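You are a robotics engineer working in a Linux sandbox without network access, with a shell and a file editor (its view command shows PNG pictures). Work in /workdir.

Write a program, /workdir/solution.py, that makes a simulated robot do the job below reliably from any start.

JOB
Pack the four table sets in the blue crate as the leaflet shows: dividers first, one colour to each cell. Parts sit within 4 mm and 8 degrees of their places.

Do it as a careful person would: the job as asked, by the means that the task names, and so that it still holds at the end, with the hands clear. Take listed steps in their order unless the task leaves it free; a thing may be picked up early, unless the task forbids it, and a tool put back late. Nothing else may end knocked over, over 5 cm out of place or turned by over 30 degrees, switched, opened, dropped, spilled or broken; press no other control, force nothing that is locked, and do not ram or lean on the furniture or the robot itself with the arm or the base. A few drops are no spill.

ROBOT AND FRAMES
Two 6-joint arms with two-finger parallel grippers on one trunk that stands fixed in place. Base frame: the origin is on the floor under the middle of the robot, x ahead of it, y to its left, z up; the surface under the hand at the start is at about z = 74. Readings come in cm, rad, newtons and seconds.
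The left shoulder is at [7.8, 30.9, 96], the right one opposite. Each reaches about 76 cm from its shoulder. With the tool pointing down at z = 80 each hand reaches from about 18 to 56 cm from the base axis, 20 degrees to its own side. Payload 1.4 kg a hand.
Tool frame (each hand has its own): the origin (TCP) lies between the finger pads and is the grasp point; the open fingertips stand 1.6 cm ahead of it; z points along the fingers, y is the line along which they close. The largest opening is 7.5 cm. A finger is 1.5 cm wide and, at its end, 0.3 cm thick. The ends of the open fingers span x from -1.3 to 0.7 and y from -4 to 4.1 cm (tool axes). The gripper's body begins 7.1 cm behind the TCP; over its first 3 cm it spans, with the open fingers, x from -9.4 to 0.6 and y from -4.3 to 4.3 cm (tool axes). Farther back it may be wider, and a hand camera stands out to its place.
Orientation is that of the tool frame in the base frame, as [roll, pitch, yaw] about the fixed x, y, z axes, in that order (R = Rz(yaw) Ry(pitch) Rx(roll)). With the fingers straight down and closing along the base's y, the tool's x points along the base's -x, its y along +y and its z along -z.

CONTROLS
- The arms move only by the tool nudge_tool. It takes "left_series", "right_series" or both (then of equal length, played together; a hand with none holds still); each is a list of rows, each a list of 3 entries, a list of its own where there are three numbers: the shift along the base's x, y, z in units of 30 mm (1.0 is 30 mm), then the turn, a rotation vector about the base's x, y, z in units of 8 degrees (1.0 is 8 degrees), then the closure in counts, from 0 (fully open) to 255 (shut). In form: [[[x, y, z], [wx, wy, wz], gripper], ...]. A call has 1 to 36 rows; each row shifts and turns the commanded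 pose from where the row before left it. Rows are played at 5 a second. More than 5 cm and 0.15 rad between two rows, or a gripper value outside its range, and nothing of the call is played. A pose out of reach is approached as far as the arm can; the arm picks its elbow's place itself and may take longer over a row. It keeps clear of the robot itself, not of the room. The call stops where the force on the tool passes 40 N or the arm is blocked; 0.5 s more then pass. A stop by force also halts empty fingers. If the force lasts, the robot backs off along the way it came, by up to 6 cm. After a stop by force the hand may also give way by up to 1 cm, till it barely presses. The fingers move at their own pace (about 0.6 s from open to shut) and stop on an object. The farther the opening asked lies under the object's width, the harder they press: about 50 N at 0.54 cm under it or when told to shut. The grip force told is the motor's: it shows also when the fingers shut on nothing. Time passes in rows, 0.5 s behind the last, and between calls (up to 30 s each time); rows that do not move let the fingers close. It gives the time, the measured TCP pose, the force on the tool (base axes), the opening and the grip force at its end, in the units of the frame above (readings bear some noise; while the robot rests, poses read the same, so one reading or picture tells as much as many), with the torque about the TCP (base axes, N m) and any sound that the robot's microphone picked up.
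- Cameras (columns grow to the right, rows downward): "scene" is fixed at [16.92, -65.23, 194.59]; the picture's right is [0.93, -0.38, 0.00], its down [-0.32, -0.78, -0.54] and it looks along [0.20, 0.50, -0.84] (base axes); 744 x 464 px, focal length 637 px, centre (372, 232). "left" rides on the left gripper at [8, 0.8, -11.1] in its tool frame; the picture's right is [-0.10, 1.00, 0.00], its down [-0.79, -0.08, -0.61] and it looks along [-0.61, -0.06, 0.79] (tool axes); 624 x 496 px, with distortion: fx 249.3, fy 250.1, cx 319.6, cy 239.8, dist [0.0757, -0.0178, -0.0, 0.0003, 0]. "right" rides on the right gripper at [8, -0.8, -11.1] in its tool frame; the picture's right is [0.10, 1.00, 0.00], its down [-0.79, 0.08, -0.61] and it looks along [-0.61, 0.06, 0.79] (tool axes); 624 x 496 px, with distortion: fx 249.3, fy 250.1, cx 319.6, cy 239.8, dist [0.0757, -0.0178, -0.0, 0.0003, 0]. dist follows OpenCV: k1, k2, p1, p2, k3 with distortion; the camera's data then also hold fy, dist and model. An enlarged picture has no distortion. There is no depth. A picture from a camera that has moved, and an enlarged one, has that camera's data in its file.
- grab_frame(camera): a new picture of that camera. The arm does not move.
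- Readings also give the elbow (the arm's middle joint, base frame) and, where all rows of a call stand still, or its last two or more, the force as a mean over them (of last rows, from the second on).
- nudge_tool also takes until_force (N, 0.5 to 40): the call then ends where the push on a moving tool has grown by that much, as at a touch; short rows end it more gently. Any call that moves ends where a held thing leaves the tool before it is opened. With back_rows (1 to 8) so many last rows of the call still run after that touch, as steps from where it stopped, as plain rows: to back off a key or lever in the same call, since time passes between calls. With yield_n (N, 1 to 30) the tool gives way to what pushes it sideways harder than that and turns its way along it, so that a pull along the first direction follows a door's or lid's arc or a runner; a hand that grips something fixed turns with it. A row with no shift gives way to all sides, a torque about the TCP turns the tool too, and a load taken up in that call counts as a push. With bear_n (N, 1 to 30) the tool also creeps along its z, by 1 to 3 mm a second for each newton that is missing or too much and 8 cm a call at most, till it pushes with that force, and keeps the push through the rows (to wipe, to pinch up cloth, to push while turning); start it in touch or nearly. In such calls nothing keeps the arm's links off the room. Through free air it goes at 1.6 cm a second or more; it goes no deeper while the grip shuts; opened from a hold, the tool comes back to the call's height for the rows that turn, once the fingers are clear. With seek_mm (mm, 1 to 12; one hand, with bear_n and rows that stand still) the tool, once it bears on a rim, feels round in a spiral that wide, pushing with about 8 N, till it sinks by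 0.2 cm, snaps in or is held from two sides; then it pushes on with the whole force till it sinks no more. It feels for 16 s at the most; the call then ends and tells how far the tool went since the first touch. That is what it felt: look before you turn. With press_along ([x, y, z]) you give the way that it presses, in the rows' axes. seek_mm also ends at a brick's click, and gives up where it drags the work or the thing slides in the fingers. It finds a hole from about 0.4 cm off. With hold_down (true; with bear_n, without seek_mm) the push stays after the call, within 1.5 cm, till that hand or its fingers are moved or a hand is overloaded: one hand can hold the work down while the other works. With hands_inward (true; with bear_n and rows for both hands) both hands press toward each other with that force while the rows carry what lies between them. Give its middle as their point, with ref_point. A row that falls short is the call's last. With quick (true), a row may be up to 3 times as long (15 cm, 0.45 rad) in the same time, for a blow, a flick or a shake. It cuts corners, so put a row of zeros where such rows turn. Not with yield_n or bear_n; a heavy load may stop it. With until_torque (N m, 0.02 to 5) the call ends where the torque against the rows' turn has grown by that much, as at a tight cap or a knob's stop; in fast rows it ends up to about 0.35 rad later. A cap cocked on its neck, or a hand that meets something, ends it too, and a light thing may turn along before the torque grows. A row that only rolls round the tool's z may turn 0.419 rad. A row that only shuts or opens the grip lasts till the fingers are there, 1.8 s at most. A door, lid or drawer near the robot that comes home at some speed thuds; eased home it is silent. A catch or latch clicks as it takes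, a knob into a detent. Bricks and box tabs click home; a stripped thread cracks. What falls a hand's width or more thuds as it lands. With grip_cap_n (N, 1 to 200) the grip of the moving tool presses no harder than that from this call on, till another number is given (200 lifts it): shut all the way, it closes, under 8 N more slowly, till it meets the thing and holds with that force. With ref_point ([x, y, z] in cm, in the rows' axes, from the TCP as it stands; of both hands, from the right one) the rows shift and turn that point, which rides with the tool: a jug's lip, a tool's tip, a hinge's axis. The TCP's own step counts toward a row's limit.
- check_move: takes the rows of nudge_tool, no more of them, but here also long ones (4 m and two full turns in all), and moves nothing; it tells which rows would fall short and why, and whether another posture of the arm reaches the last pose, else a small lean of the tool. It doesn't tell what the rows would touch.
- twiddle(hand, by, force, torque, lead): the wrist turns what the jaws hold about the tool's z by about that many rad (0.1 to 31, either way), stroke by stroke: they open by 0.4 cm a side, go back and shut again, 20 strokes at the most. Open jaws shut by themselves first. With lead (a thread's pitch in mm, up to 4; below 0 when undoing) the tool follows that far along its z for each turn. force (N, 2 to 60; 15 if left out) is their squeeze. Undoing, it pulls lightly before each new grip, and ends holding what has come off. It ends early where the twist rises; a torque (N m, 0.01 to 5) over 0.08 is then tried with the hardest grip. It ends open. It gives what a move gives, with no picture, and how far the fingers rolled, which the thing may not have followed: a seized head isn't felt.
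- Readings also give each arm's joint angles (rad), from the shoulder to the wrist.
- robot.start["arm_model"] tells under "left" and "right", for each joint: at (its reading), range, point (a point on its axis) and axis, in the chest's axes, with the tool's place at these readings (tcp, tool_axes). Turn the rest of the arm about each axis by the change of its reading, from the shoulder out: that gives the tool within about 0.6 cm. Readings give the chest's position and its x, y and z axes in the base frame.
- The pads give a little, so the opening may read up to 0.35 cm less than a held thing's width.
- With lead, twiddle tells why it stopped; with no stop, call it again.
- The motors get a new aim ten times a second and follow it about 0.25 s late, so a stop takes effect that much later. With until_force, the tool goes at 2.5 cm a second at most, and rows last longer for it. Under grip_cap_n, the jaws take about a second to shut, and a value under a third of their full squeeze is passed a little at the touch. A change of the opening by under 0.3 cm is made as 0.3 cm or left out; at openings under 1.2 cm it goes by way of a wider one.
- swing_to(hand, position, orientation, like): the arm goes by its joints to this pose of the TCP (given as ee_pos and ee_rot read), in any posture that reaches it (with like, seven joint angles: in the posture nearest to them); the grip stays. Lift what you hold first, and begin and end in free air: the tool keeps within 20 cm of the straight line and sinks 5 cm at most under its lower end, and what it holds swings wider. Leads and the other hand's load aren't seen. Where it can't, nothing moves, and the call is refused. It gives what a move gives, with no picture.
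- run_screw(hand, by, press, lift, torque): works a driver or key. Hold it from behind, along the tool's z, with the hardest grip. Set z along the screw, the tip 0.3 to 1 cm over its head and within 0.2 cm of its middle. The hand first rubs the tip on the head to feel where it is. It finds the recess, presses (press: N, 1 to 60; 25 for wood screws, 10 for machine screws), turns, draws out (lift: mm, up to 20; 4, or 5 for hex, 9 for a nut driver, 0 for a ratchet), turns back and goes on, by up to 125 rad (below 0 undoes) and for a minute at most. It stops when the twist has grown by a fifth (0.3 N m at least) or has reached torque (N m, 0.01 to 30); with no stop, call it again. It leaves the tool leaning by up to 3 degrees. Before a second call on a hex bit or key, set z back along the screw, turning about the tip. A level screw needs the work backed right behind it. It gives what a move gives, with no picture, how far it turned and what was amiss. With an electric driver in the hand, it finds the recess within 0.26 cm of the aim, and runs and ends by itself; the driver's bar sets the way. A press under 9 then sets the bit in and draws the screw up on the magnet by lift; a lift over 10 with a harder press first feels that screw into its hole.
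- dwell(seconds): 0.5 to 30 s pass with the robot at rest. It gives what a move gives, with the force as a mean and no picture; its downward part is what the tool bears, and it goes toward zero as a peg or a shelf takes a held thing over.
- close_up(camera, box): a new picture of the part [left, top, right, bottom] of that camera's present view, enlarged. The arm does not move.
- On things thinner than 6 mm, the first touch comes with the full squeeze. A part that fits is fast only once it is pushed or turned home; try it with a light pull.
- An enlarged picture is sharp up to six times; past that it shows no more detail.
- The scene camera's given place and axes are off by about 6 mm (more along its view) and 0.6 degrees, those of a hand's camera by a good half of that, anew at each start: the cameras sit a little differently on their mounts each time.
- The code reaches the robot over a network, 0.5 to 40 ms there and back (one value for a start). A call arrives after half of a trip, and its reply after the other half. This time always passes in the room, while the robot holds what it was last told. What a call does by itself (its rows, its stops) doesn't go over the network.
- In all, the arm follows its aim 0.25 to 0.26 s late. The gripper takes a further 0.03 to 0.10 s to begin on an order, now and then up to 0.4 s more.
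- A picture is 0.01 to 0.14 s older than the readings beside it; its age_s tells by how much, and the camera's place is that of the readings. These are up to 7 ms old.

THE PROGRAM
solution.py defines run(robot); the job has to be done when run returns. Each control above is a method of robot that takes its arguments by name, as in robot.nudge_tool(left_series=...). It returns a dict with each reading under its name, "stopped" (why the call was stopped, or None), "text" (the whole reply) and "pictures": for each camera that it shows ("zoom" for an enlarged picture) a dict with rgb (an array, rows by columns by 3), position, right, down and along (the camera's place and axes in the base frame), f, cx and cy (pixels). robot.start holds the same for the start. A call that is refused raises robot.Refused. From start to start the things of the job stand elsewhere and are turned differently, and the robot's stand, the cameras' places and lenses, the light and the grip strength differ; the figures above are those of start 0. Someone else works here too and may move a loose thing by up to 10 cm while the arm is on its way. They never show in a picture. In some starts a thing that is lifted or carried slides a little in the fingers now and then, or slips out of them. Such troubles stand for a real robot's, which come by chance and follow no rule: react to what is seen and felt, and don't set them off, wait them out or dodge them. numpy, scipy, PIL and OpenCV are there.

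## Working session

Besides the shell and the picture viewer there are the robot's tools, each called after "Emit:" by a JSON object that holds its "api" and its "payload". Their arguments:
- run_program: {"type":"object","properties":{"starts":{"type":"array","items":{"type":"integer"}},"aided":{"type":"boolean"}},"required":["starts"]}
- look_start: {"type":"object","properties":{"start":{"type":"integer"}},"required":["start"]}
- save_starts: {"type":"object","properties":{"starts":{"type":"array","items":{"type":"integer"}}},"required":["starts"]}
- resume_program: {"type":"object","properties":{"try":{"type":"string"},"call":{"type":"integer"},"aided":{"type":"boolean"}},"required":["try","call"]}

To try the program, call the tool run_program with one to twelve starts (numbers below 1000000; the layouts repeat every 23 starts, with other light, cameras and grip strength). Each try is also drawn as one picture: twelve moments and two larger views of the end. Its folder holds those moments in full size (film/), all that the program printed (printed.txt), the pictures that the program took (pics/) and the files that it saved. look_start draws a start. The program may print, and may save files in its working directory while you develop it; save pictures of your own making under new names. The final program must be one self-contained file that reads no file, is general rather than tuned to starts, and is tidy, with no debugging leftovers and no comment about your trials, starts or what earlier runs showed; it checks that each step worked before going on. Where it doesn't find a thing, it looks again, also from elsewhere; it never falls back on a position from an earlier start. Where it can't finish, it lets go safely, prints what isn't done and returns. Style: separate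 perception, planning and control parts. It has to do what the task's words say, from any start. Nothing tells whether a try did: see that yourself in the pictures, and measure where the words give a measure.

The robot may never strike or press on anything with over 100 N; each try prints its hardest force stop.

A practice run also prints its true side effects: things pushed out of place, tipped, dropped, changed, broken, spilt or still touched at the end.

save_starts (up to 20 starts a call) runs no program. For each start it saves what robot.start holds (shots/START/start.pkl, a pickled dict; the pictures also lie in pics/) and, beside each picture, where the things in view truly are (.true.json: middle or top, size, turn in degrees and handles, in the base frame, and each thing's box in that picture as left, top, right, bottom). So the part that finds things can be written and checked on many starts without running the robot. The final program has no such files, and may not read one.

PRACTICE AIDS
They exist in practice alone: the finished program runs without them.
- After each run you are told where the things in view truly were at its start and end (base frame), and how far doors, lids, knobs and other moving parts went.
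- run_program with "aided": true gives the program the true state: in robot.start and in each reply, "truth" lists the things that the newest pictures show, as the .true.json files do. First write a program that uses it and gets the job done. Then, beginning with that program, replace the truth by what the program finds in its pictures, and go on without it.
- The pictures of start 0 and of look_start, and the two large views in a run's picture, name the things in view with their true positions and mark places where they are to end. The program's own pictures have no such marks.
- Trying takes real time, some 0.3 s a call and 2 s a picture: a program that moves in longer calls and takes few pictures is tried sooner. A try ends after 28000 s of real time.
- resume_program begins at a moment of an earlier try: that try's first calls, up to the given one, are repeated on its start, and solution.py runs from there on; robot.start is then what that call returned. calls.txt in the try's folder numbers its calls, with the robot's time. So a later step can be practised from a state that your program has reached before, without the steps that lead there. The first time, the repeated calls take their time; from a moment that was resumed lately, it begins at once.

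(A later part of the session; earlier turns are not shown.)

```bash
cd /workdir && cat src/d_world.py
```

```text
# ------------------------------------------------------------------------------------------------------
# Tracking: one Kalman filter over the things, the cameras' mounts and the arms' errors
# ------------------------------------------------------------------------------------------------------

class Frame:
    """Something whose pose in its parent's axes is estimated. Without a parent it stands in the room."""

    def __init__(self, local=np.eye(4), parent=None):
        self.local, self.parent = local, parent

    @property
    def pose(self):
        return self.local if self.parent is None else self.parent.pose @ self.local

    def own_sensitivity(self):
        return np.eye(6)

    def correct(self, change):
        self.local = self.local @ from_twist(change)


class Thing(Frame):
    def __init__(self, kind, colour, shape=None):
        super().__init__()
        self.kind, self.colour = kind, colour
        self.shape = shape or SHAPES.get(kind) or DIVIDERS[colour]
        self.round = isinstance(self.shape, Vessel)
        self.painted = self.round and colour == 'white'

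    def __str__(self):
        return f'{self.colour} {self.kind}'

    def outline(self, eye):
        return self.shape.rim_outline(eye, True) if self.painted else self.shape.outline(eye)


class OpenJaws(Shape):
    """The open fingers, by which a hand's camera sees how it sits on its mount."""

    def __init__(self):
        super().__init__([solid.corners + sign * FULL_GAP / 2 * Y
                          for sign, finger in FINGERS.items() for solid in finger.solids])

    def outline(self, eye):
        outline = super().outline(eye)
        return Outline(*(column[(outline.points[:, ::2] > -4.2).all(axis=1)] for column in outline))


class Hand:
    """The true tool. Each joint is off its reading by an offset, its gearing, sag, play and a slow drift."""
    DEVIATIONS = np.array([[0.03] * 6, [0.005] * 6, [0, 0.002, 0.004, 0.012, 0.012, 0], [0.002] * 6, [0.002] * 6])

    def __init__(self, name):
        self.name, self.parent = name, Frame()
        self.errors = np.zeros(self.DEVIATIONS.shape)
        self.errors[3] = -0.0013
        self.reading, self.play, self.gap, self.grip_force = None, np.zeros(6), FULL_GAP, 0.0
        self.local = None

    @property
    def pose(self):
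        return self.parent.local @ self.local

    def causes(self, q):
        return np.array([np.ones(6), q - (0, 0.5, 1.5, 1, 1.57, 0), gravity_torques(self.name, q) - (0, 9, 5, 0, 0, 0),
                         self.play, np.ones(6)])

    def excess(self, q):
        """How far the true joints lie beyond their readings."""
        return (self.errors * self.causes(q)).sum(axis=0)

    def correct(self, change=0.0):
        self.errors = self.errors + np.resize(change, self.errors.shape)
        self.local = tool_at(self.name, self.reading + self.excess(self.reading))

    def own_sensitivity(self):
        return np.tile(tool_jacobian(self.name, self.reading), len(self.errors)) * self.causes(self.reading).ravel()

    def rates(self, point):
        """How a point that rides with the tool moves through the room for a turn of each joint."""
        return self.pose[:3, :3] @ adjoint(shift(*-point))[:3] @ tool_jacobian(self.name, self.reading)

    def reading_for(self, pose):
        """The joint readings at which the tool truly has a pose; None if it is too far away."""
        q = joints_for(self.name, inverse(self.parent.local) @ pose)
        return None if q is None else q - self.excess(q - self.errors[0])

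    def head(self, tool, gap, fingers=FINGERS):
        """The two fingers, the palm and the camera for a pose of the tool, as (pose, shape) pairs."""
        return ([(tool @ shift(y=sign * gap / 2), shape) for sign, shape in fingers.items()]
                + [(tool, PALM), (tool, HAND_CAMERA[self.name])])

    def bodies(self, q, gap, fingers=FINGERS):
        """The arm's head and its three links at the readings q."""
        *links, tool = (self.parent.local @ frame for frame in link_frames(self.name, q + self.excess(q)))
        return self.head(tool, gap, fingers) + list(zip(links, ARM_LINKS))


class Tracker:
    MODEL_ERROR = spread_of(0.025, 0.002)

    def __init__(self):
        self.blocks, self.covariance = {}, np.zeros((0, 0))

    def restart(self, frame, spread):
        """Forgets what was known of a frame's errors."""
        if frame not in self.blocks:
            self.blocks[frame] = slice(len(self.covariance), len(self.covariance) + len(spread))
            self.covariance = np.pad(self.covariance, (0, len(spread)))
        self.covariance[self.blocks[frame]] = self.covariance[:, self.blocks[frame]] = 0
        self.loosen(frame, spread)

    def loosen(self, frame, spread):
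        self.covariance[self.blocks[frame], self.blocks[frame]] += spread

    def leave_behind(self, frame):
        """A frame that stays where another one is now, and takes over all that is known of that place."""
        place = Frame(frame.local, frame.parent)
        self.blocks[place] = self.blocks.pop(frame)
        return place

    def save(self):
        return self.covariance.copy(), [(frame, dict(vars(frame))) for frame in self.blocks]

    def restore(self, saved):
        self.covariance = saved[0].copy()
        for frame, state in saved[1]:
            vars(frame).update(state)

    def drift(self, hand, travel):
        """Lets a hand's drift wander as its joints travel."""
        kept = math.exp(-travel / 0.6)
        rows = np.arange(self.blocks[hand].stop - 6, self.blocks[hand].stop)
        self.covariance[rows] *= kept
        self.covariance[:, rows] *= kept
        self.covariance[rows, rows] += (1 - kept ** 2) * Hand.DEVIATIONS[-1] ** 2

    def sensitivity(self, frame):
        if frame.parent is None:
            matrix = np.zeros((6, len(self.covariance)))
        else:
            matrix = adjoint(inverse(frame.local)) @ self.sensitivity(frame.parent)
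        matrix[:, self.blocks[frame]] += frame.own_sensitivity()
        return matrix

    def relation(self, origin, frame):
        """A frame's pose in another's axes, its spread, and its sensitivity to the filter's state."""
        pose = inverse(origin.pose) @ frame.pose
        matrix = self.sensitivity(frame) - adjoint(inverse(pose)) @ self.sensitivity(origin)
        return pose, matrix @ self.covariance @ matrix.T + self.MODEL_ERROR, matrix

    def absorb(self, camera, thing, sighting):
        """Corrects all frames by a sighting; after a large correction, once more from there."""
        for _ in range(2):
            pose, spread, matrix = self.relation(camera, thing)
            damping = np.linalg.inv(np.eye(6) + sighting.information @ spread)
            lever = self.covariance @ matrix.T
            change = lever @ damping @ (sighting.information @ twist_between(pose, sighting.pose) + sighting.pull)
            for frame, block in self.blocks.items():
                frame.correct(change[block])
            if np.linalg.norm(matrix[:3] @ change) < 1.0:
                break
        self.covariance -= lever @ damping @ sighting.information @ lever.T
        self.covariance = (self.covariance + self.covariance.T) / 2


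class World:
    """What is known of the robot and of the things on the table."""
    GOOD, SURPRISE = 0.55, 30

    def __init__(self, start):
        self.tracker, self.things, self.crate = Tracker(), [], None
        self.hands = {name: Hand(name) for name in HANDS}
        for hand in self.hands.values():
            self.tracker.restart(hand.parent, spread_of(0.2, (0.008, 0.008, 0.001), shift(*arm_base(hand.name))))
            self.tracker.restart(hand, np.diag(Hand.DEVIATIONS.ravel() ** 2))
        self.read(start)
        self.cameras = {}
        for name, picture in start['pictures'].items():
            pose, hand = shift(*picture['position']), self.hands.get(name)
            axes = np.column_stack([picture[axis] for axis in ('right', 'down', 'along')])
            pose[:3, :3] = Rotation.from_matrix(axes).as_matrix()
            self.cameras[name] = Frame(inverse(tool_at(name, hand.reading)) @ pose if hand else pose, hand)
            self.tracker.restart(self.cameras[name], spread_of((0.35, 0.35, 0.6), 0.007) if hand
                                 else spread_of((0.7, 0.7, 1.3), 0.012))
        self.jaws = {name: Thing('jaws', 'dark', OpenJaws()) for name in HANDS}
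        for name, jaws in self.jaws.items():
            jaws.parent = self.hands[name]
            self.tracker.restart(jaws, spread_of(0.04, 0.005))

    def read(self, reply, commands=None):
        """Takes in the readings of a reply; the joints' commands tell on which side of their play they lie."""
        for name, hand in self.hands.items():
            pose = shift(*reply[f'{name}_ee_pos'])
            pose[:3, :3] = Rotation.from_euler('xyz', reply[f'{name}_ee_rot']).as_matrix()
            reading = np.delete(np.array(reply[f'{name}_joint angles'], float), 2)
            weights = np.repeat([1 / 0.01, 1 / 0.001], 3)
            rows = np.vstack([tool_jacobian(name, reading) * weights[:, None], np.eye(6) / 0.001])
            misfit = np.append(twist_between(tool_at(name, reading), pose) * weights, np.zeros(6))
            reading += np.linalg.lstsq(rows, misfit, rcond=None)[0]
            if commands:
                self.tracker.drift(hand, np.linalg.norm(reading - hand.reading))
                hand.play = np.clip((commands[hand] - reading) / (0.002, 0.01, 0.01, 0.008, 0.008, 0.008), -1, 1)
            hand.reading = reading
            hand.gap, hand.grip_force = reply[f'{name}_finger_gap'], reply[f'{name}_finger_force']
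            hand.correct()

    def put(self, thing, pose, spread, parent=None):
        """Believes a thing to be at a pose in the room from now on, and to move with a parent."""
        thing.parent, thing.local = parent, pose if parent is None else inverse(parent.pose) @ pose
        self.tracker.restart(thing, spread)
        if thing not in self.things:
            self.things.append(thing)

    def of_kind(self, kind, colour=None):
        return [thing for thing in self.things if thing.kind == kind and colour in (None, thing.colour)]

    def view(self, camera, picture):
        """A picture that was taken just now."""
        bodies = [body for hand in self.hands.values() for body in hand.bodies(hand.reading, hand.gap, FINGER_COVERS)
                  if body[1] is not HAND_CAMERA.get(camera)]
        pose = self.cameras[camera].pose
        return View(camera, picture, pose, triangles_from(pose, bodies + [(np.eye(4), TRUNK)]))

    def blockers(self, view, thing, pose):
        """The triangles that may hide a thing at a pose, both in a camera's axes."""
        middle, bodies = apply(pose, thing.shape.middle), []
        for other in self.things:
            centre = apply(inverse(view.pose) @ other.pose, other.shape.middle)
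            nearest = middle * np.clip(centre @ middle / (middle @ middle), 0, 1)
            if other is not thing and np.linalg.norm(centre - nearest) < other.shape.radius + thing.shape.radius:
                bodies.append((other.pose, other.shape))
        return np.concatenate([view.robot, triangles_from(view.pose, bodies)])

    def see_jaws(self, view):
        """Corrects a hand camera's mount by the open fingers in its picture."""
        jaws = self.jaws[view.camera]
        expected, spread, _ = self.tracker.relation(self.cameras[view.camera], jaws)
        sighting = fit_outline(view, jaws, expected, spread, np.zeros((0, 3, 3)))
        if sighting and sighting.quality > self.GOOD:
            self.tracker.absorb(self.cameras[view.camera], jaws, sighting)
            view.pose = self.cameras[view.camera].pose

    def fit(self, view, thing, expected, spread):
        """Fits a thing near a pose in the camera's axes. None if too little of it shows."""
        if not view.contains(apply(expected, thing.shape.cloud[::10])).any():
            return None
        blockers = self.blockers(view, thing, expected)
        sighting = fit_outline(view, thing, expected, spread, blockers)
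        if sighting and sighting.quality < 0.8 and np.trace(spread[:3, :3]) > 0.6:
            search = ColourSearch(view, thing, expected[2, 3], view.mask_of(view.robot))
            second = fit_outline(view, thing, expected, spread, blockers, search.near(expected, spread))
            if second and second.quality * second.count > sighting.quality * sighting.count:
                return second
        return sighting

    def take_in(self, view, thing):
        """Corrects all estimates by a thing in a picture, if it shows there about where it is expected."""
        view.pose = self.cameras[view.camera].pose
        sighting = self.fit(view, thing, *self.tracker.relation(self.cameras[view.camera], thing)[:2])
        if sighting and sighting.quality > self.GOOD and sighting.surprise < self.SURPRISE:
            self.tracker.absorb(self.cameras[view.camera], thing, sighting)
            view.pose = self.cameras[view.camera].pose
        return sighting

    def agreement(self, views, thing):
        """How many points of a thing's outline lie on edges, and how many should show, as it is now believed to be."""
        matched = shown = 0
        for view in views:
            view.pose = self.cameras[view.camera].pose
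            sighting = self.fit(view, thing, inverse(view.pose) @ thing.pose, 3 * Tracker.MODEL_ERROR)
            if sighting:
                matched += sighting.count * sighting.quality * ramp(sighting.surprise, 40, 10)
                shown += sighting.count
        return matched, shown

    def observe(self, views, thing, slack):
        """Updates by a thing in pictures of one moment. It may have moved by the spread slack, if that fits better.

        True if it was found, False if not, None if no picture shows its place."""
        before, best = self.tracker.save(), (-math.inf,)
        for share, first in itertools.product((0.01, 1), range(len(views))):
            self.tracker.restore(before)
            self.tracker.loosen(thing, share * slack)
            for view in views[first:] + views[:first]:
                self.take_in(view, thing)
            matched, shown = self.agreement(views, thing)
            score = matched - 0.4 * shown - share * (0.05 * shown + 5)
            if score > best[0]:
                best = score, self.tracker.save(), matched > self.GOOD * shown if shown else None
            if matched >= 0.85 * shown:
                break
        self.tracker.restore(best[1])
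        return best[2]

    def candidates(self, view, thing, rests, yaws):
        """Poses in the room at which a picture may show a thing resting, apart from the other known things."""
        known = [(other.pose, other.shape) for other in self.things if other not in (thing, self.crate)]
        hidden = view.mask_of(np.concatenate([view.robot, triangles_from(view.pose, known)]))
        search = ColourSearch(view, thing, 1.15 * (view.pose[2, 3] - TRAY_Z - 4), hidden)
        for rest in rests:
            spread = resting_spread(rest, 0.5, SPIN_DOUBT[thing.kind], 0.1, 0.02)
            for pose in search.resting(view.pose, rest, yaws):
                sighting = fit_outline(view, thing, pose, spread, self.blockers(view, thing, pose))
                if sighting and sighting.quality > self.GOOD:
                    yield come_to_rest(view.pose @ sighting.pose, rest, view.pose[:3, 3])

    def support(self, views, thing, pose):
        """How well several pictures agree that a thing rests near a pose, and the pose that they agree on."""
        spread = resting_spread(pose, 0.35, SPIN_DOUBT[thing.kind], 0.25, 0.025)
        information = np.linalg.inv(resting_spread(pose, 1.0, SPIN_DOUBT[thing.kind]))
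        pull, votes = np.zeros(6), []
        for view in views:
            sighting = self.fit(view, thing, inverse(view.pose) @ pose, spread)
            if sighting is None:
                continue
            shown = sighting.count / len(thing.outline(inverse(sighting.pose)[:3, 3]).points)
            votes.append(shown * max(-0.3, sighting.quality - 0.015 * sighting.surprise - 0.5))
            if votes[-1] > 0:
                weight = np.linalg.solve(np.eye(6) + sighting.information @ spread, sighting.information)
                information += weight
                pull += weight @ twist_between(pose, view.pose @ sighting.pose)
        return sum(votes) - 0.7 * max(votes + [0]), pose @ from_twist(np.linalg.solve(information, pull))

    def discover(self, views, wanted):
        """Adds things that several pictures show standing; wanted gives the number for each kind and colour."""
        found = []
        for (kind, colour), number in wanted.items():
            if len(self.of_kind(kind, colour)) < number:
                sample = Thing(kind, colour)
                poses = [pose for view in views
                         for pose in self.candidates(view, sample, [shift(z=TRAY_Z)], STANDING_YAWS[kind])]
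                found += [(*self.support(views, sample, pose), Thing(kind, colour))
                          for pose in apart(np.array(poses), 0.7, 20)]
        for score, pose, thing in sorted(found, key=lambda entry: -entry[0]):
            if (score > 0.2 and len(self.of_kind(thing.kind, thing.colour)) < wanted[thing.kind, thing.colour]
                    and not any(overlap(thing, pose, other) for other in self.things)):
                self.put(thing, pose, resting_spread(pose, 0.4, SPIN_DOUBT[thing.kind], 0.05,
                                                     0.003 if thing.round else 0.03))

    def discover_crate(self, view):
        crate = Thing('crate', 'blue')
        search = ColourSearch(view, crate, 50, view.mask_of(view.robot))
        for pose in search.resting(view.pose, shift(z=TABLE_Z), STANDING_YAWS['crate']):
            sighting = self.fit(view, crate, pose, spread_of(2.0, 0.06))
            if sighting and sighting.quality * sighting.count > 90:
                pose = come_to_rest(view.pose @ sighting.pose, shift(z=TABLE_Z), view.pose[:3, 3])
                self.crate = self.crate or crate
                self.put(self.crate, pose, resting_spread(pose, 3.0, 0.05, 0.05))
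                return self.observe([view], self.crate, np.zeros((6, 6)))
        return False


STANDING_YAWS = {'crate': (-45 * DEG, 45 * DEG), 'divider': (65 * DEG, 115 * DEG), 'spoon': (-10 * DEG, 10 * DEG),
                 'dish': (0, 0), 'bowl': (0, 0), 'cup': (0, 0)}
SPIN_DOUBT = {'crate': 0.03, 'divider': 0.03, 'spoon': 0.1, 'dish': 0.002, 'bowl': 0.002, 'cup': 0.002}


def held_spread(thing, local):
    """How a thing may sit otherwise between the fingers. A flat one can only slide and turn along their pads."""
    side, twist = (0.015, 0.002) if thing.kind == 'divider' else (0.15, 0.08)
    return spread_of((0.4, side, 0.4), (twist, 0.08, twist / 2), inverse(local) @ shift(z=0.7))


def triangles_from(camera, bodies):
    """The triangles of (pose, shape) pairs in a camera's axes."""
    return np.concatenate([np.zeros((0, 3, 3))]
                          + [apply(inverse(camera) @ pose, shape.triangles) for pose, shape in bodies])


def come_to_rest(pose, rest, eye):
    """A seen pose, given the tilt of a resting pose and slid along its line of sight to that one's height."""
    ray, spin = pose[:3, 3] - eye, pose @ inverse(rest)
    x, y, _ = eye + ray * (rest[2, 3] - eye[2]) / ray[2]
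    return shift(x, y) @ turn('z', math.atan2(spin[1, 0], spin[0, 0])) @ rest


def overlap(thing, pose, other):
    """Whether a thing at a pose would stand where another one is."""
    def covers(shape, frame, point):
        return (abs(apply(inverse(frame), point)[:2]) < shape.corners[:, :2].max(axis=0) + 1.0).all()
    return covers(other.shape, other.pose, pose[:3, 3]) or covers(thing.shape, pose, other.pose[:3, 3])
```

```bash
cd /workdir && cat src/e_planning.py
```

```text
# ======================================================================================================
# PLANNING
# ======================================================================================================

LIFT, CRUISING_Z = 6.5, TABLE_Z + 17.5
FINGERS_DOWN = turn('y', math.pi)
FINGER_APEX, FINGER_WEDGE = np.array([FINGER_FRONT, 0, 2.73]), 41.4 * DEG

# ------------------------------------------------------------------------------------------------------
# The leaflet: where each part belongs, in the crate's axes
# ------------------------------------------------------------------------------------------------------

Place = namedtuple('Place', 'kind colour local')
CELL_COLOURS = {(1, 1): 'green', (1, -1): 'white', (-1, 1): 'white', (-1, -1): 'green'}
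FOOT_HEIGHTS = {'dish': Crate.FLOOR, 'bowl': Crate.FLOOR + 0.5, 'cup': Crate.FLOOR + 1.3}


def leaflet_steps():
    steps = [[Place('divider', 'yellow', shift(z=Crate.FLOOR) @ turn('z', 90 * DEG))],
             [Place('divider', 'red', shift(z=Crate.FLOOR))]]
    for kind, height in FOOT_HEIGHTS.items():
        steps.append([Place(kind, colour, shift(x * Crate.CELL, y * Crate.CELL, height))
                      for (x, y), colour in CELL_COLOURS.items()])
    steps.append([Place('spoon', colour,
                        shift(x * Crate.POCKET, y * Crate.POCKET, Crate.FLOOR) @ turn('z', math.atan2(y, x)))
                  for (x, y), colour in CELL_COLOURS.items()])
    return steps


def symmetries(thing):
    """The turns about its z that leave a thing looking the same."""
    count = 24 if thing.round else 2 if thing.kind == 'divider' else 1
    return [turn('z', 2 * math.pi * k / count) for k in range(count)]


# ------------------------------------------------------------------------------------------------------
# Grasps
# ------------------------------------------------------------------------------------------------------

# The tool's pose in a part's axes as the fingers close and once they have squared the part; the gap that they come
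# with, hold at and leave with; how much less than the best the grasp is liked for taking the part and for setting it
# down; and how the part stands in its place when it is let go.
Grasp = namedtuple('Grasp', 'closing holding entry_gap width exit_gap take_cost set_cost release', defaults=[np.eye(4)])
FLIPS = np.eye(4), turn('z', math.pi)


def degrees(*values):
    return np.array(values) * DEG


def pinch(depth, tilt):
    """The tool reaching down over an edge that runs along x, tilted along the edge toward its camera."""
    apex_depth = depth + 1.33 * math.cos(tilt - 24 * DEG)
    sideways = apex_depth * (math.tan(tilt) + math.tan(tilt - FINGER_WEDGE)) / 2
    return shift(sideways, 0, -apex_depth) @ FINGERS_DOWN @ turn('y', -tilt) @ shift(*-FINGER_APEX)


def tilt_cost(tilt):
    return ((tilt - 8 * DEG) / (30 * DEG)) ** 2


def divider_grasps():
    """Pinches of the top edge. Where the arm can't stand upright, the fingers close on the strip at a lean."""
    for offset, tilt, lean in itertools.product((2.5, -2.5, -5, -7.5, -10), degrees(8, 22, 35, 45),
                                                degrees(*range(-45, 46, 5))):
        depth = 1.9 if abs(lean) < 12 * DEG else 1.2
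        closing = (shift(offset, 0, 4.2 - depth) @ turn('x', lean) @ shift(0, depth * math.sin(lean) / 2, depth)
                   @ pinch(depth, tilt))
        yield Grasp(closing, shift(offset, 0, 4.2) @ pinch(depth, tilt), 2.2 + abs(lean), 0.3, 1.8,
                    tilt_cost(tilt) / 3 + (offset / 15) ** 2 + abs(lean) / (20 * DEG) * (1 + (offset / 7) ** 2),
                    1.5 * tilt_cost(tilt) + (offset / 7) ** 2)


def spoon_grasps():
    """Pinches of the head, between its hollow and its back or from edge to edge."""
    for tilt, flip in itertools.product(degrees(-10, 5, 20, 35, 50, 62), FLIPS):
        reach = flip @ FINGERS_DOWN @ turn('y', -tilt)
        pose = shift(0.35, 0, 10.2) @ turn('z', 90 * DEG) @ reach @ shift(0.9, 0, 0.9)
        yield Grasp(pose, pose, 3.2, 1.1, 2.6, 0, tilt_cost(tilt))
        pose = shift(-0.1, 0, 10.2) @ reach @ shift(0.7, 0, 0)
        yield Grasp(pose, pose, 5.8, 3.8, 5.2, 1.5, tilt_cost(tilt))


def cup_grasps(shape):
    for tilt in degrees(0, 12, 24, 35, 44, 50, 55):
        pose = shift(z=shape.rim_z) @ pinch(1.3, tilt)
        yield Grasp(pose, pose, FULL_GAP, 5.7, 6.8, tilt_cost(tilt) / 2, tilt_cost(tilt) ** 2)


def wall_grasps(shape, flare, depth, raises):
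    """Pinches of a flared wall. The fingers may need their side of the vessel raised to have room in a cell."""
    rim, foot = shift(0, shape.rim_radius, shape.rim_z), shift(y=-shape.wall[0, 0])
    for tilt, flip, upright, raised in itertools.product(degrees(5, 20, 32), FLIPS, (0, 0.4, 0.8), raises):
        closing, holding = (rim @ turn('x', -lean) @ flip @ pinch(depth, tilt) for lean in ((1 - upright) * flare, flare))
        yield Grasp(closing, holding, 1.9, 0.5, 2.3 if raised else 1.5, upright + upright ** 2,
                    tilt_cost(tilt) + (raised - raises[0]) / (10 * DEG), foot @ turn('x', raised) @ inverse(foot))


GRASPS = {'divider': list(divider_grasps()), 'spoon': list(spoon_grasps()), 'cup': list(cup_grasps(SHAPES['cup'])),
          'bowl': list(wall_grasps(SHAPES['bowl'], 10 * DEG, 1.7, degrees(0))),
          'dish': list(wall_grasps(SHAPES['dish'], 33 * DEG, 1.1, degrees(15, 22)))}


# ------------------------------------------------------------------------------------------------------
# Free space
# ------------------------------------------------------------------------------------------------------

class Obstacles:
    """Points to keep clear of, above the table."""

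    def __init__(self, bodies, clouds=()):
        self.points = np.concatenate([apply(pose, shape.cloud) for pose, shape in bodies] + list(clouds))
        self.tree = KDTree(self.points)

    def clearance(self, bodies, limit=2.0):
        """The least distance of (pose, shape) pairs from everything, up to a limit."""
        for pose, shape in bodies:
            limit = min(limit, (shape.corners @ pose[2, :3]).min() + pose[2, 3] - TRAY_Z)
            near = self.tree.query_ball_point(apply(pose, shape.middle), shape.radius + max(limit, 0))
            if near and limit > 0:
                points = apply(inverse(pose), self.points[near])
                limit = min(solid.distance(points, limit) for solid in shape.solids)
        return limit

    def arm_clearance(self, hand, q, gap, load=None, limit=2.0):
        """The clearance of an arm, also from its own base, and of the thing that it holds."""
        bodies = hand.bodies(q, gap)
        if load is not None:
            bodies.insert(0, (bodies[2][0] @ load.local, load.shape))
        corners = np.concatenate([apply(pose, shape.corners) for pose, shape in bodies[:-3]]) - arm_base(hand.name)
        return self.clearance(bodies, min(limit, np.hypot(corners[:, 0], corners[:, 1]).min() - 10))


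def surroundings_of(world, ignored=(), arms=()):
    """The things, the robot's shelf, the leaflet that leans back behind the crate, and some arms as they stand."""
    clouds = [box(np.arange(SHELF[0][1], 12, -1), np.arange(*SHELF[1]), np.linspace(*SHELF[2], 5))]
    if world.crate is not None:
        y, z = np.meshgrid(np.arange(-24, 24.1), np.arange(36.0))
        foot = world.crate.pose[0, 3] + Crate.HALF + 1
        foot = min(foot + 4, max([foot] + [apply(thing.pose, thing.shape.corners)[:, 0].max()
                                           for thing in world.things if thing.parent is None]))
        clouds.append(np.stack([foot + 0.3 * z, world.crate.pose[1, 3] + y, TABLE_Z + z], axis=2).reshape(-1, 3))
    return Obstacles([(thing.pose, thing.shape) for thing in world.things if thing not in ignored]
                     + [body for hand in arms for body in hand.bodies(hand.reading, hand.gap)], clouds)


def plan_path(hand, surroundings, goal, gap, load=None):
    """Joint readings that lead to a goal, arching up and drawing in no more than it takes to keep clear."""
    start = hand.reading
    shares = np.linspace(0, 1, 3 + int(max(abs(goal - start) * (50, 45, 35, 25, 18, 16)) / 1.5))
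    wanted = 0.9 * min(surroundings.arm_clearance(hand, q, gap, load) for q in (start, goal))
    wanted = wanted + (1.8 - wanted) * ramp(np.minimum(shares, 1 - shares) * len(shares), 1, 5)
    arch = np.sin(ramp(np.minimum(shares, 1 - shares), 0, 0.25) * math.pi / 2)
    best = -math.inf, None
    for rise, fold in ((0, 0), (0.06, 0), (0.12, 0), (0.2, 0), (0.08, 0.3), (0.12, -0.3), (0.2, 0.3), (0.35, 0),
                       (0.35, -0.3), (0.35, 0.4), (0.2, 0.7), (0.5, 0.7)):
        detour = np.array([0, -rise - fold / 2, fold, rise - fold / 2, 0, 0])
        path = np.clip(start + shares[:, None] * (goal - start) + arch[:, None] * detour, JOINT_LOW, JOINT_HIGH)
        spare = 0.0
        for q, distance in zip(path[1:-1], wanted[1:-1]):
            spare = min(spare, surroundings.arm_clearance(hand, q, gap, load) - distance)
            if spare <= best[0]:
                break
        if spare > best[0]:
            best = spare, path
        if spare >= 0:
            break
    return best[1]


# ------------------------------------------------------------------------------------------------------
# Routes: from where a part is to where it belongs
# ------------------------------------------------------------------------------------------------------

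# A grasp as one hand applies it somewhere, with the tool's pose in the room.
Hold = namedtuple('Hold', 'cost hand grasp tool', defaults=[None] * 3)
# The holds with which a part is taken and set down. With different hands, it is handed over in between.
Route = namedtuple('Route', 'cost take put', defaults=[None] * 2)
NO_HOLD, NO_ROUTE = Hold(math.inf), Route(math.inf)
REGRIP_COST = 2.0


def by_cost(options):
    return sorted((option for option in options if option.cost < math.inf), key=lambda option: option.cost)


def way_out(tool):
    """The direction in which fingers leave a part: as near to straight up as the plane between them allows."""
    return unit(Z - tool[2, 1] * tool[:3, 1])


def posture_cost(hand, tool, approaches):
    """How awkward a tool pose and the ways to it are; infinite if impossible. A straight arm can't be aimed well."""
    room, elbow = 1.0, math.pi
    for approach in (0 * Z, *approaches):
        q = hand.reading_for(moved(tool, approach))
        room = min(room, joint_room(q))
        if room < 0.035:
            return math.inf
        elbow = min(elbow, q[2])
    return 1.5 * ramp(room, 0.3, 0.035) ** 2 + 10 * ramp(elbow, 0.95, 0.4) ** 2


def best_hold(hand, surroundings, grasp, tools, gap):
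    """The best of several tool poses, by posture and by clearance."""
    best = NO_HOLD
    for hold in by_cost(Hold(posture_cost(hand, tool, (LIFT * Z, 4 * way_out(tool))), hand, grasp, tool)
                        for tool in tools):
        if hold.cost >= best.cost:
            break
        bodies = hand.bodies(hand.reading_for(hold.tool), gap)
        clearance = min(surroundings.clearance(bodies[:2], 1.0), surroundings.clearance(bodies[2:]) / 2 - 0.15)
        cost = hold.cost + 3 * ramp(clearance, 0.8, 0.0) ** 2
        if clearance > 0.02 and cost < best.cost:
            best = hold._replace(cost=cost)
    return best


class Router:
    """Plans how one thing gets from pose to pose."""

    def __init__(self, world, thing):
        self.hands, self.thing, self.spins = list(world.hands.values()), thing, symmetries(thing)
        self.surroundings = surroundings_of(world, [thing])
        self.grasps = sorted(GRASPS[thing.kind], key=lambda grasp: grasp.take_cost + grasp.set_cost)

    def taking(self, hand, grasp, pose):
        tools = [pose @ spin @ grasp.closing for spin in self.spins]
        hold = best_hold(hand, self.surroundings, grasp, tools, grasp.entry_gap)
        return hold._replace(cost=hold.cost + grasp.take_cost)

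    def setting(self, hand, grasp, pose, care=1.0):
        tools = [pose @ spin @ grasp.release @ grasp.holding for spin in self.spins]
        hold = best_hold(hand, self.surroundings, grasp, tools, grasp.exit_gap)
        return hold._replace(cost=hold.cost + care * grasp.set_cost)

    def direct(self, start, goal, care=1.0, best=NO_ROUTE):
        """The best route with one grasp; care tells how much it matters to hit the goal."""
        for grasp, hand in itertools.product(self.grasps, self.hands):
            if grasp.take_cost + care * grasp.set_cost < best.cost:
                take = self.taking(hand, grasp, start)
                if take.cost + care * grasp.set_cost < best.cost:
                    put = self.setting(hand, grasp, goal, care)
                    if take.cost + put.cost < best.cost:
                        best = Route(take.cost + put.cost, take, put)
        return best

    def by_way_of(self, rest, goal, limit):
        """The route to a rest, at the cost of going on from there with a new grasp, if that stays under a limit."""
        first = self.direct(self.thing.pose, rest, 0.1, Route(limit - REGRIP_COST))
        second = self.direct(rest, goal, 1.0, Route(limit - REGRIP_COST - first.cost))
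        return first._replace(cost=first.cost + second.cost + REGRIP_COST) if second.take else NO_ROUTE

    def from_hand_to_hand(self, goal, best):
        """The best route with a handover, if it beats the best one so far."""
        for giver, taker in itertools.permutations(self.hands):
            takes = by_cost(self.taking(giver, grasp, self.thing.pose) for grasp in self.grasps
                            if grasp.take_cost + REGRIP_COST < best.cost)
            puts = self.receivable(taker, goal) if takes else []
            for take in takes:
                meeting = self.meeting(giver, take.grasp.holding,
                                       [put for put in puts if take.cost + put.cost + REGRIP_COST < best.cost])
                if meeting:
                    best = Route(take.cost + meeting[1].put.cost + REGRIP_COST, take, meeting[1].put)
        return best

    def receivable(self, taker, goal):
        """The holds at a goal whose grasps suit a thing that the other hand holds fast."""
        return by_cost(self.setting(taker, grasp, goal) for grasp in self.grasps
                       if np.allclose(grasp.closing, grasp.holding))

    def meeting(self, giver, holding, puts):
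        """Where a giver presents the thing, and the taker's route from there, for the first put that allows it."""
        given = Obstacles(giver.head(shift(z=200) @ holding, 2.0))
        for put, spin in itertools.product(puts, self.spins):
            taker, taking = put.hand, spin @ put.grasp.holding
            if given.clearance(taker.head(shift(z=200) @ taking, put.grasp.entry_gap), 4.0) < 3.5:
                continue
            for cost, pose in sorted(((self.meeting_cost(pose, (giver, holding), (taker, taking)), pose)
                                      for pose in MEETING_POSES), key=lambda option: option[0]):
                if cost == math.inf:
                    break
                arms = [hand.bodies(hand.reading_for(pose @ grip), 2.0) for hand, grip in ((giver, holding), (taker, taking))]
                if min(Obstacles(arms[0]).clearance(arms[1], 4.0), self.surroundings.clearance(sum(arms, []), 4.0)) > 3:
                    return pose @ holding, Route(put.cost, put._replace(tool=pose @ taking), put)
        return None

    @staticmethod
    def meeting_cost(pose, *grips):
        cost = 0.3 * tilt_of(pose)
        for hand, grip in grips:
            if cost < math.inf:
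                cost += posture_cost(hand, pose @ grip, [-6 * (pose @ grip)[:3, 2]])
        return cost


MEETING_POSES = [shift(37, 0, CRUISING_Z) @ turn('z', yaw) @ turn('x', lean) for yaw, lean
                 in itertools.product(degrees(*range(0, 360, 18)), degrees(0, -20, 20, -45, 45, -70, 70))]


# ------------------------------------------------------------------------------------------------------
# Postures to look from
# ------------------------------------------------------------------------------------------------------

# The line of sight that passes clear of the fingers, as the z axis of a frame on the tool.
SIGHT = shift(8.0, 0, -11.1) @ turn('y', -14 * DEG)


def folded(outward):
    return np.array([-outward * DEG, -0.25, 1.95, 0.95, math.pi / 2, 0])


def lookouts():
    """Drawn-in postures from which the hands' cameras scan the table, for as long as nothing on it is known."""
    return [(name, folded(outward))
            for name, outward in (('left', -20), ('left', 0), ('left', -45), ('right', -40), ('left', 25), ('right', -10))]


def sight_postures(hand, target, distances, slopes):
    """Postures high above the table in which a hand's camera faces a target, each with the camera's place."""
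    for distance, slope, bearing, roll in itertools.product(distances, slopes, range(0, 360, 30), range(0, 360, 40)):
        eye = (shift(*target) @ turn('z', bearing * DEG) @ turn('y', (90 + slope) * DEG) @ shift(z=-distance)
               @ turn('z', roll * DEG))
        tool = eye @ inverse(SIGHT)
        if tool[2, 3] > CRUISING_Z:
            q = joints_for(hand.name, tool)
            if joint_room(q) > 0.1 and 0.7 < q[2] < 2.3:
                yield hand.reading_for(tool), eye[:3, 3]


def viewpoint(hand, surroundings, target, used):
    """A posture from which a hand's camera sees a target: steeply, and unlike the used ones."""
    def cost(option):
        q, eye = option
        novelty = min([np.linalg.norm((q - other) * (1.5, 1, 1, 1, 1, 0.5)) for other in used] + [1.0])
        return 0.4 / (novelty + 0.01) - 2.5 * unit(eye - target)[2] + 0.1 * np.linalg.norm(q - hand.reading)

    options = sorted(sight_postures(hand, target, (32, 40), (82, 68, 54, 40)), key=cost)
    return next((q for q, _ in options if surroundings.arm_clearance(hand, q, FULL_GAP, limit=4) > 3.5), None)


def watching_posture(world, hand, worker, postures, target):
    """A posture from which a hand watches a target, clear of the other arm on its way through some postures.

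    It should look across the worker's own line of sight, past the worker, and not block the scene camera's view."""
    way = [q for start, end in zip(postures[:1] + postures, postures) for q in np.linspace(start, end, 5)[1:]]
    busy, surroundings = Obstacles([body for q in way for body in worker.bodies(q, FULL_GAP)[2:]]), surroundings_of(world)
    probes, across = target + box((-5, 5), (-5, 5), (0,)), tool_at(worker.name, postures[-1])[:3, 1]

    def hidden(eye, arm, q):
        return behind(probes - eye, triangles_from(shift(*eye), arm.bodies(q, FULL_GAP)[2:]), 0).mean()

    def view_cost(q, eye):
        sight = unit(eye - target)
        return (np.linalg.norm(eye - target) / 50 - sight[2] + ramp(abs(sight @ across), 0.45, 0)
                + hidden(eye, worker, postures[-1]) + 0.15 * np.linalg.norm(q - hand.reading)
                + 0.4 * (q is not hand.reading))

    options = list(sight_postures(hand, target, (42, 52, 64), (58, 44, 30)))
    if unit(apply(inverse(hand.pose @ SIGHT), target))[2] > math.cos(13 * DEG):
        options.append((hand.reading, (hand.pose @ SIGHT)[:3, 3]))
    best = math.inf, folded(70)
    for cost, q in sorted(((view_cost(*option), option[0]) for option in options), key=lambda option: option[0]):
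        if cost < best[0] and surroundings.arm_clearance(hand, q, FULL_GAP, limit=4) > 3:
            room = busy.clearance(hand.bodies(q, FULL_GAP), 13)
            cost += ramp(room, 13, 7) + 0.7 * hidden(world.cameras['scene'].pose[:3, 3], hand, q)
            if room > 7 and cost < best[0]:
                best = cost, q
    return best[1]
```

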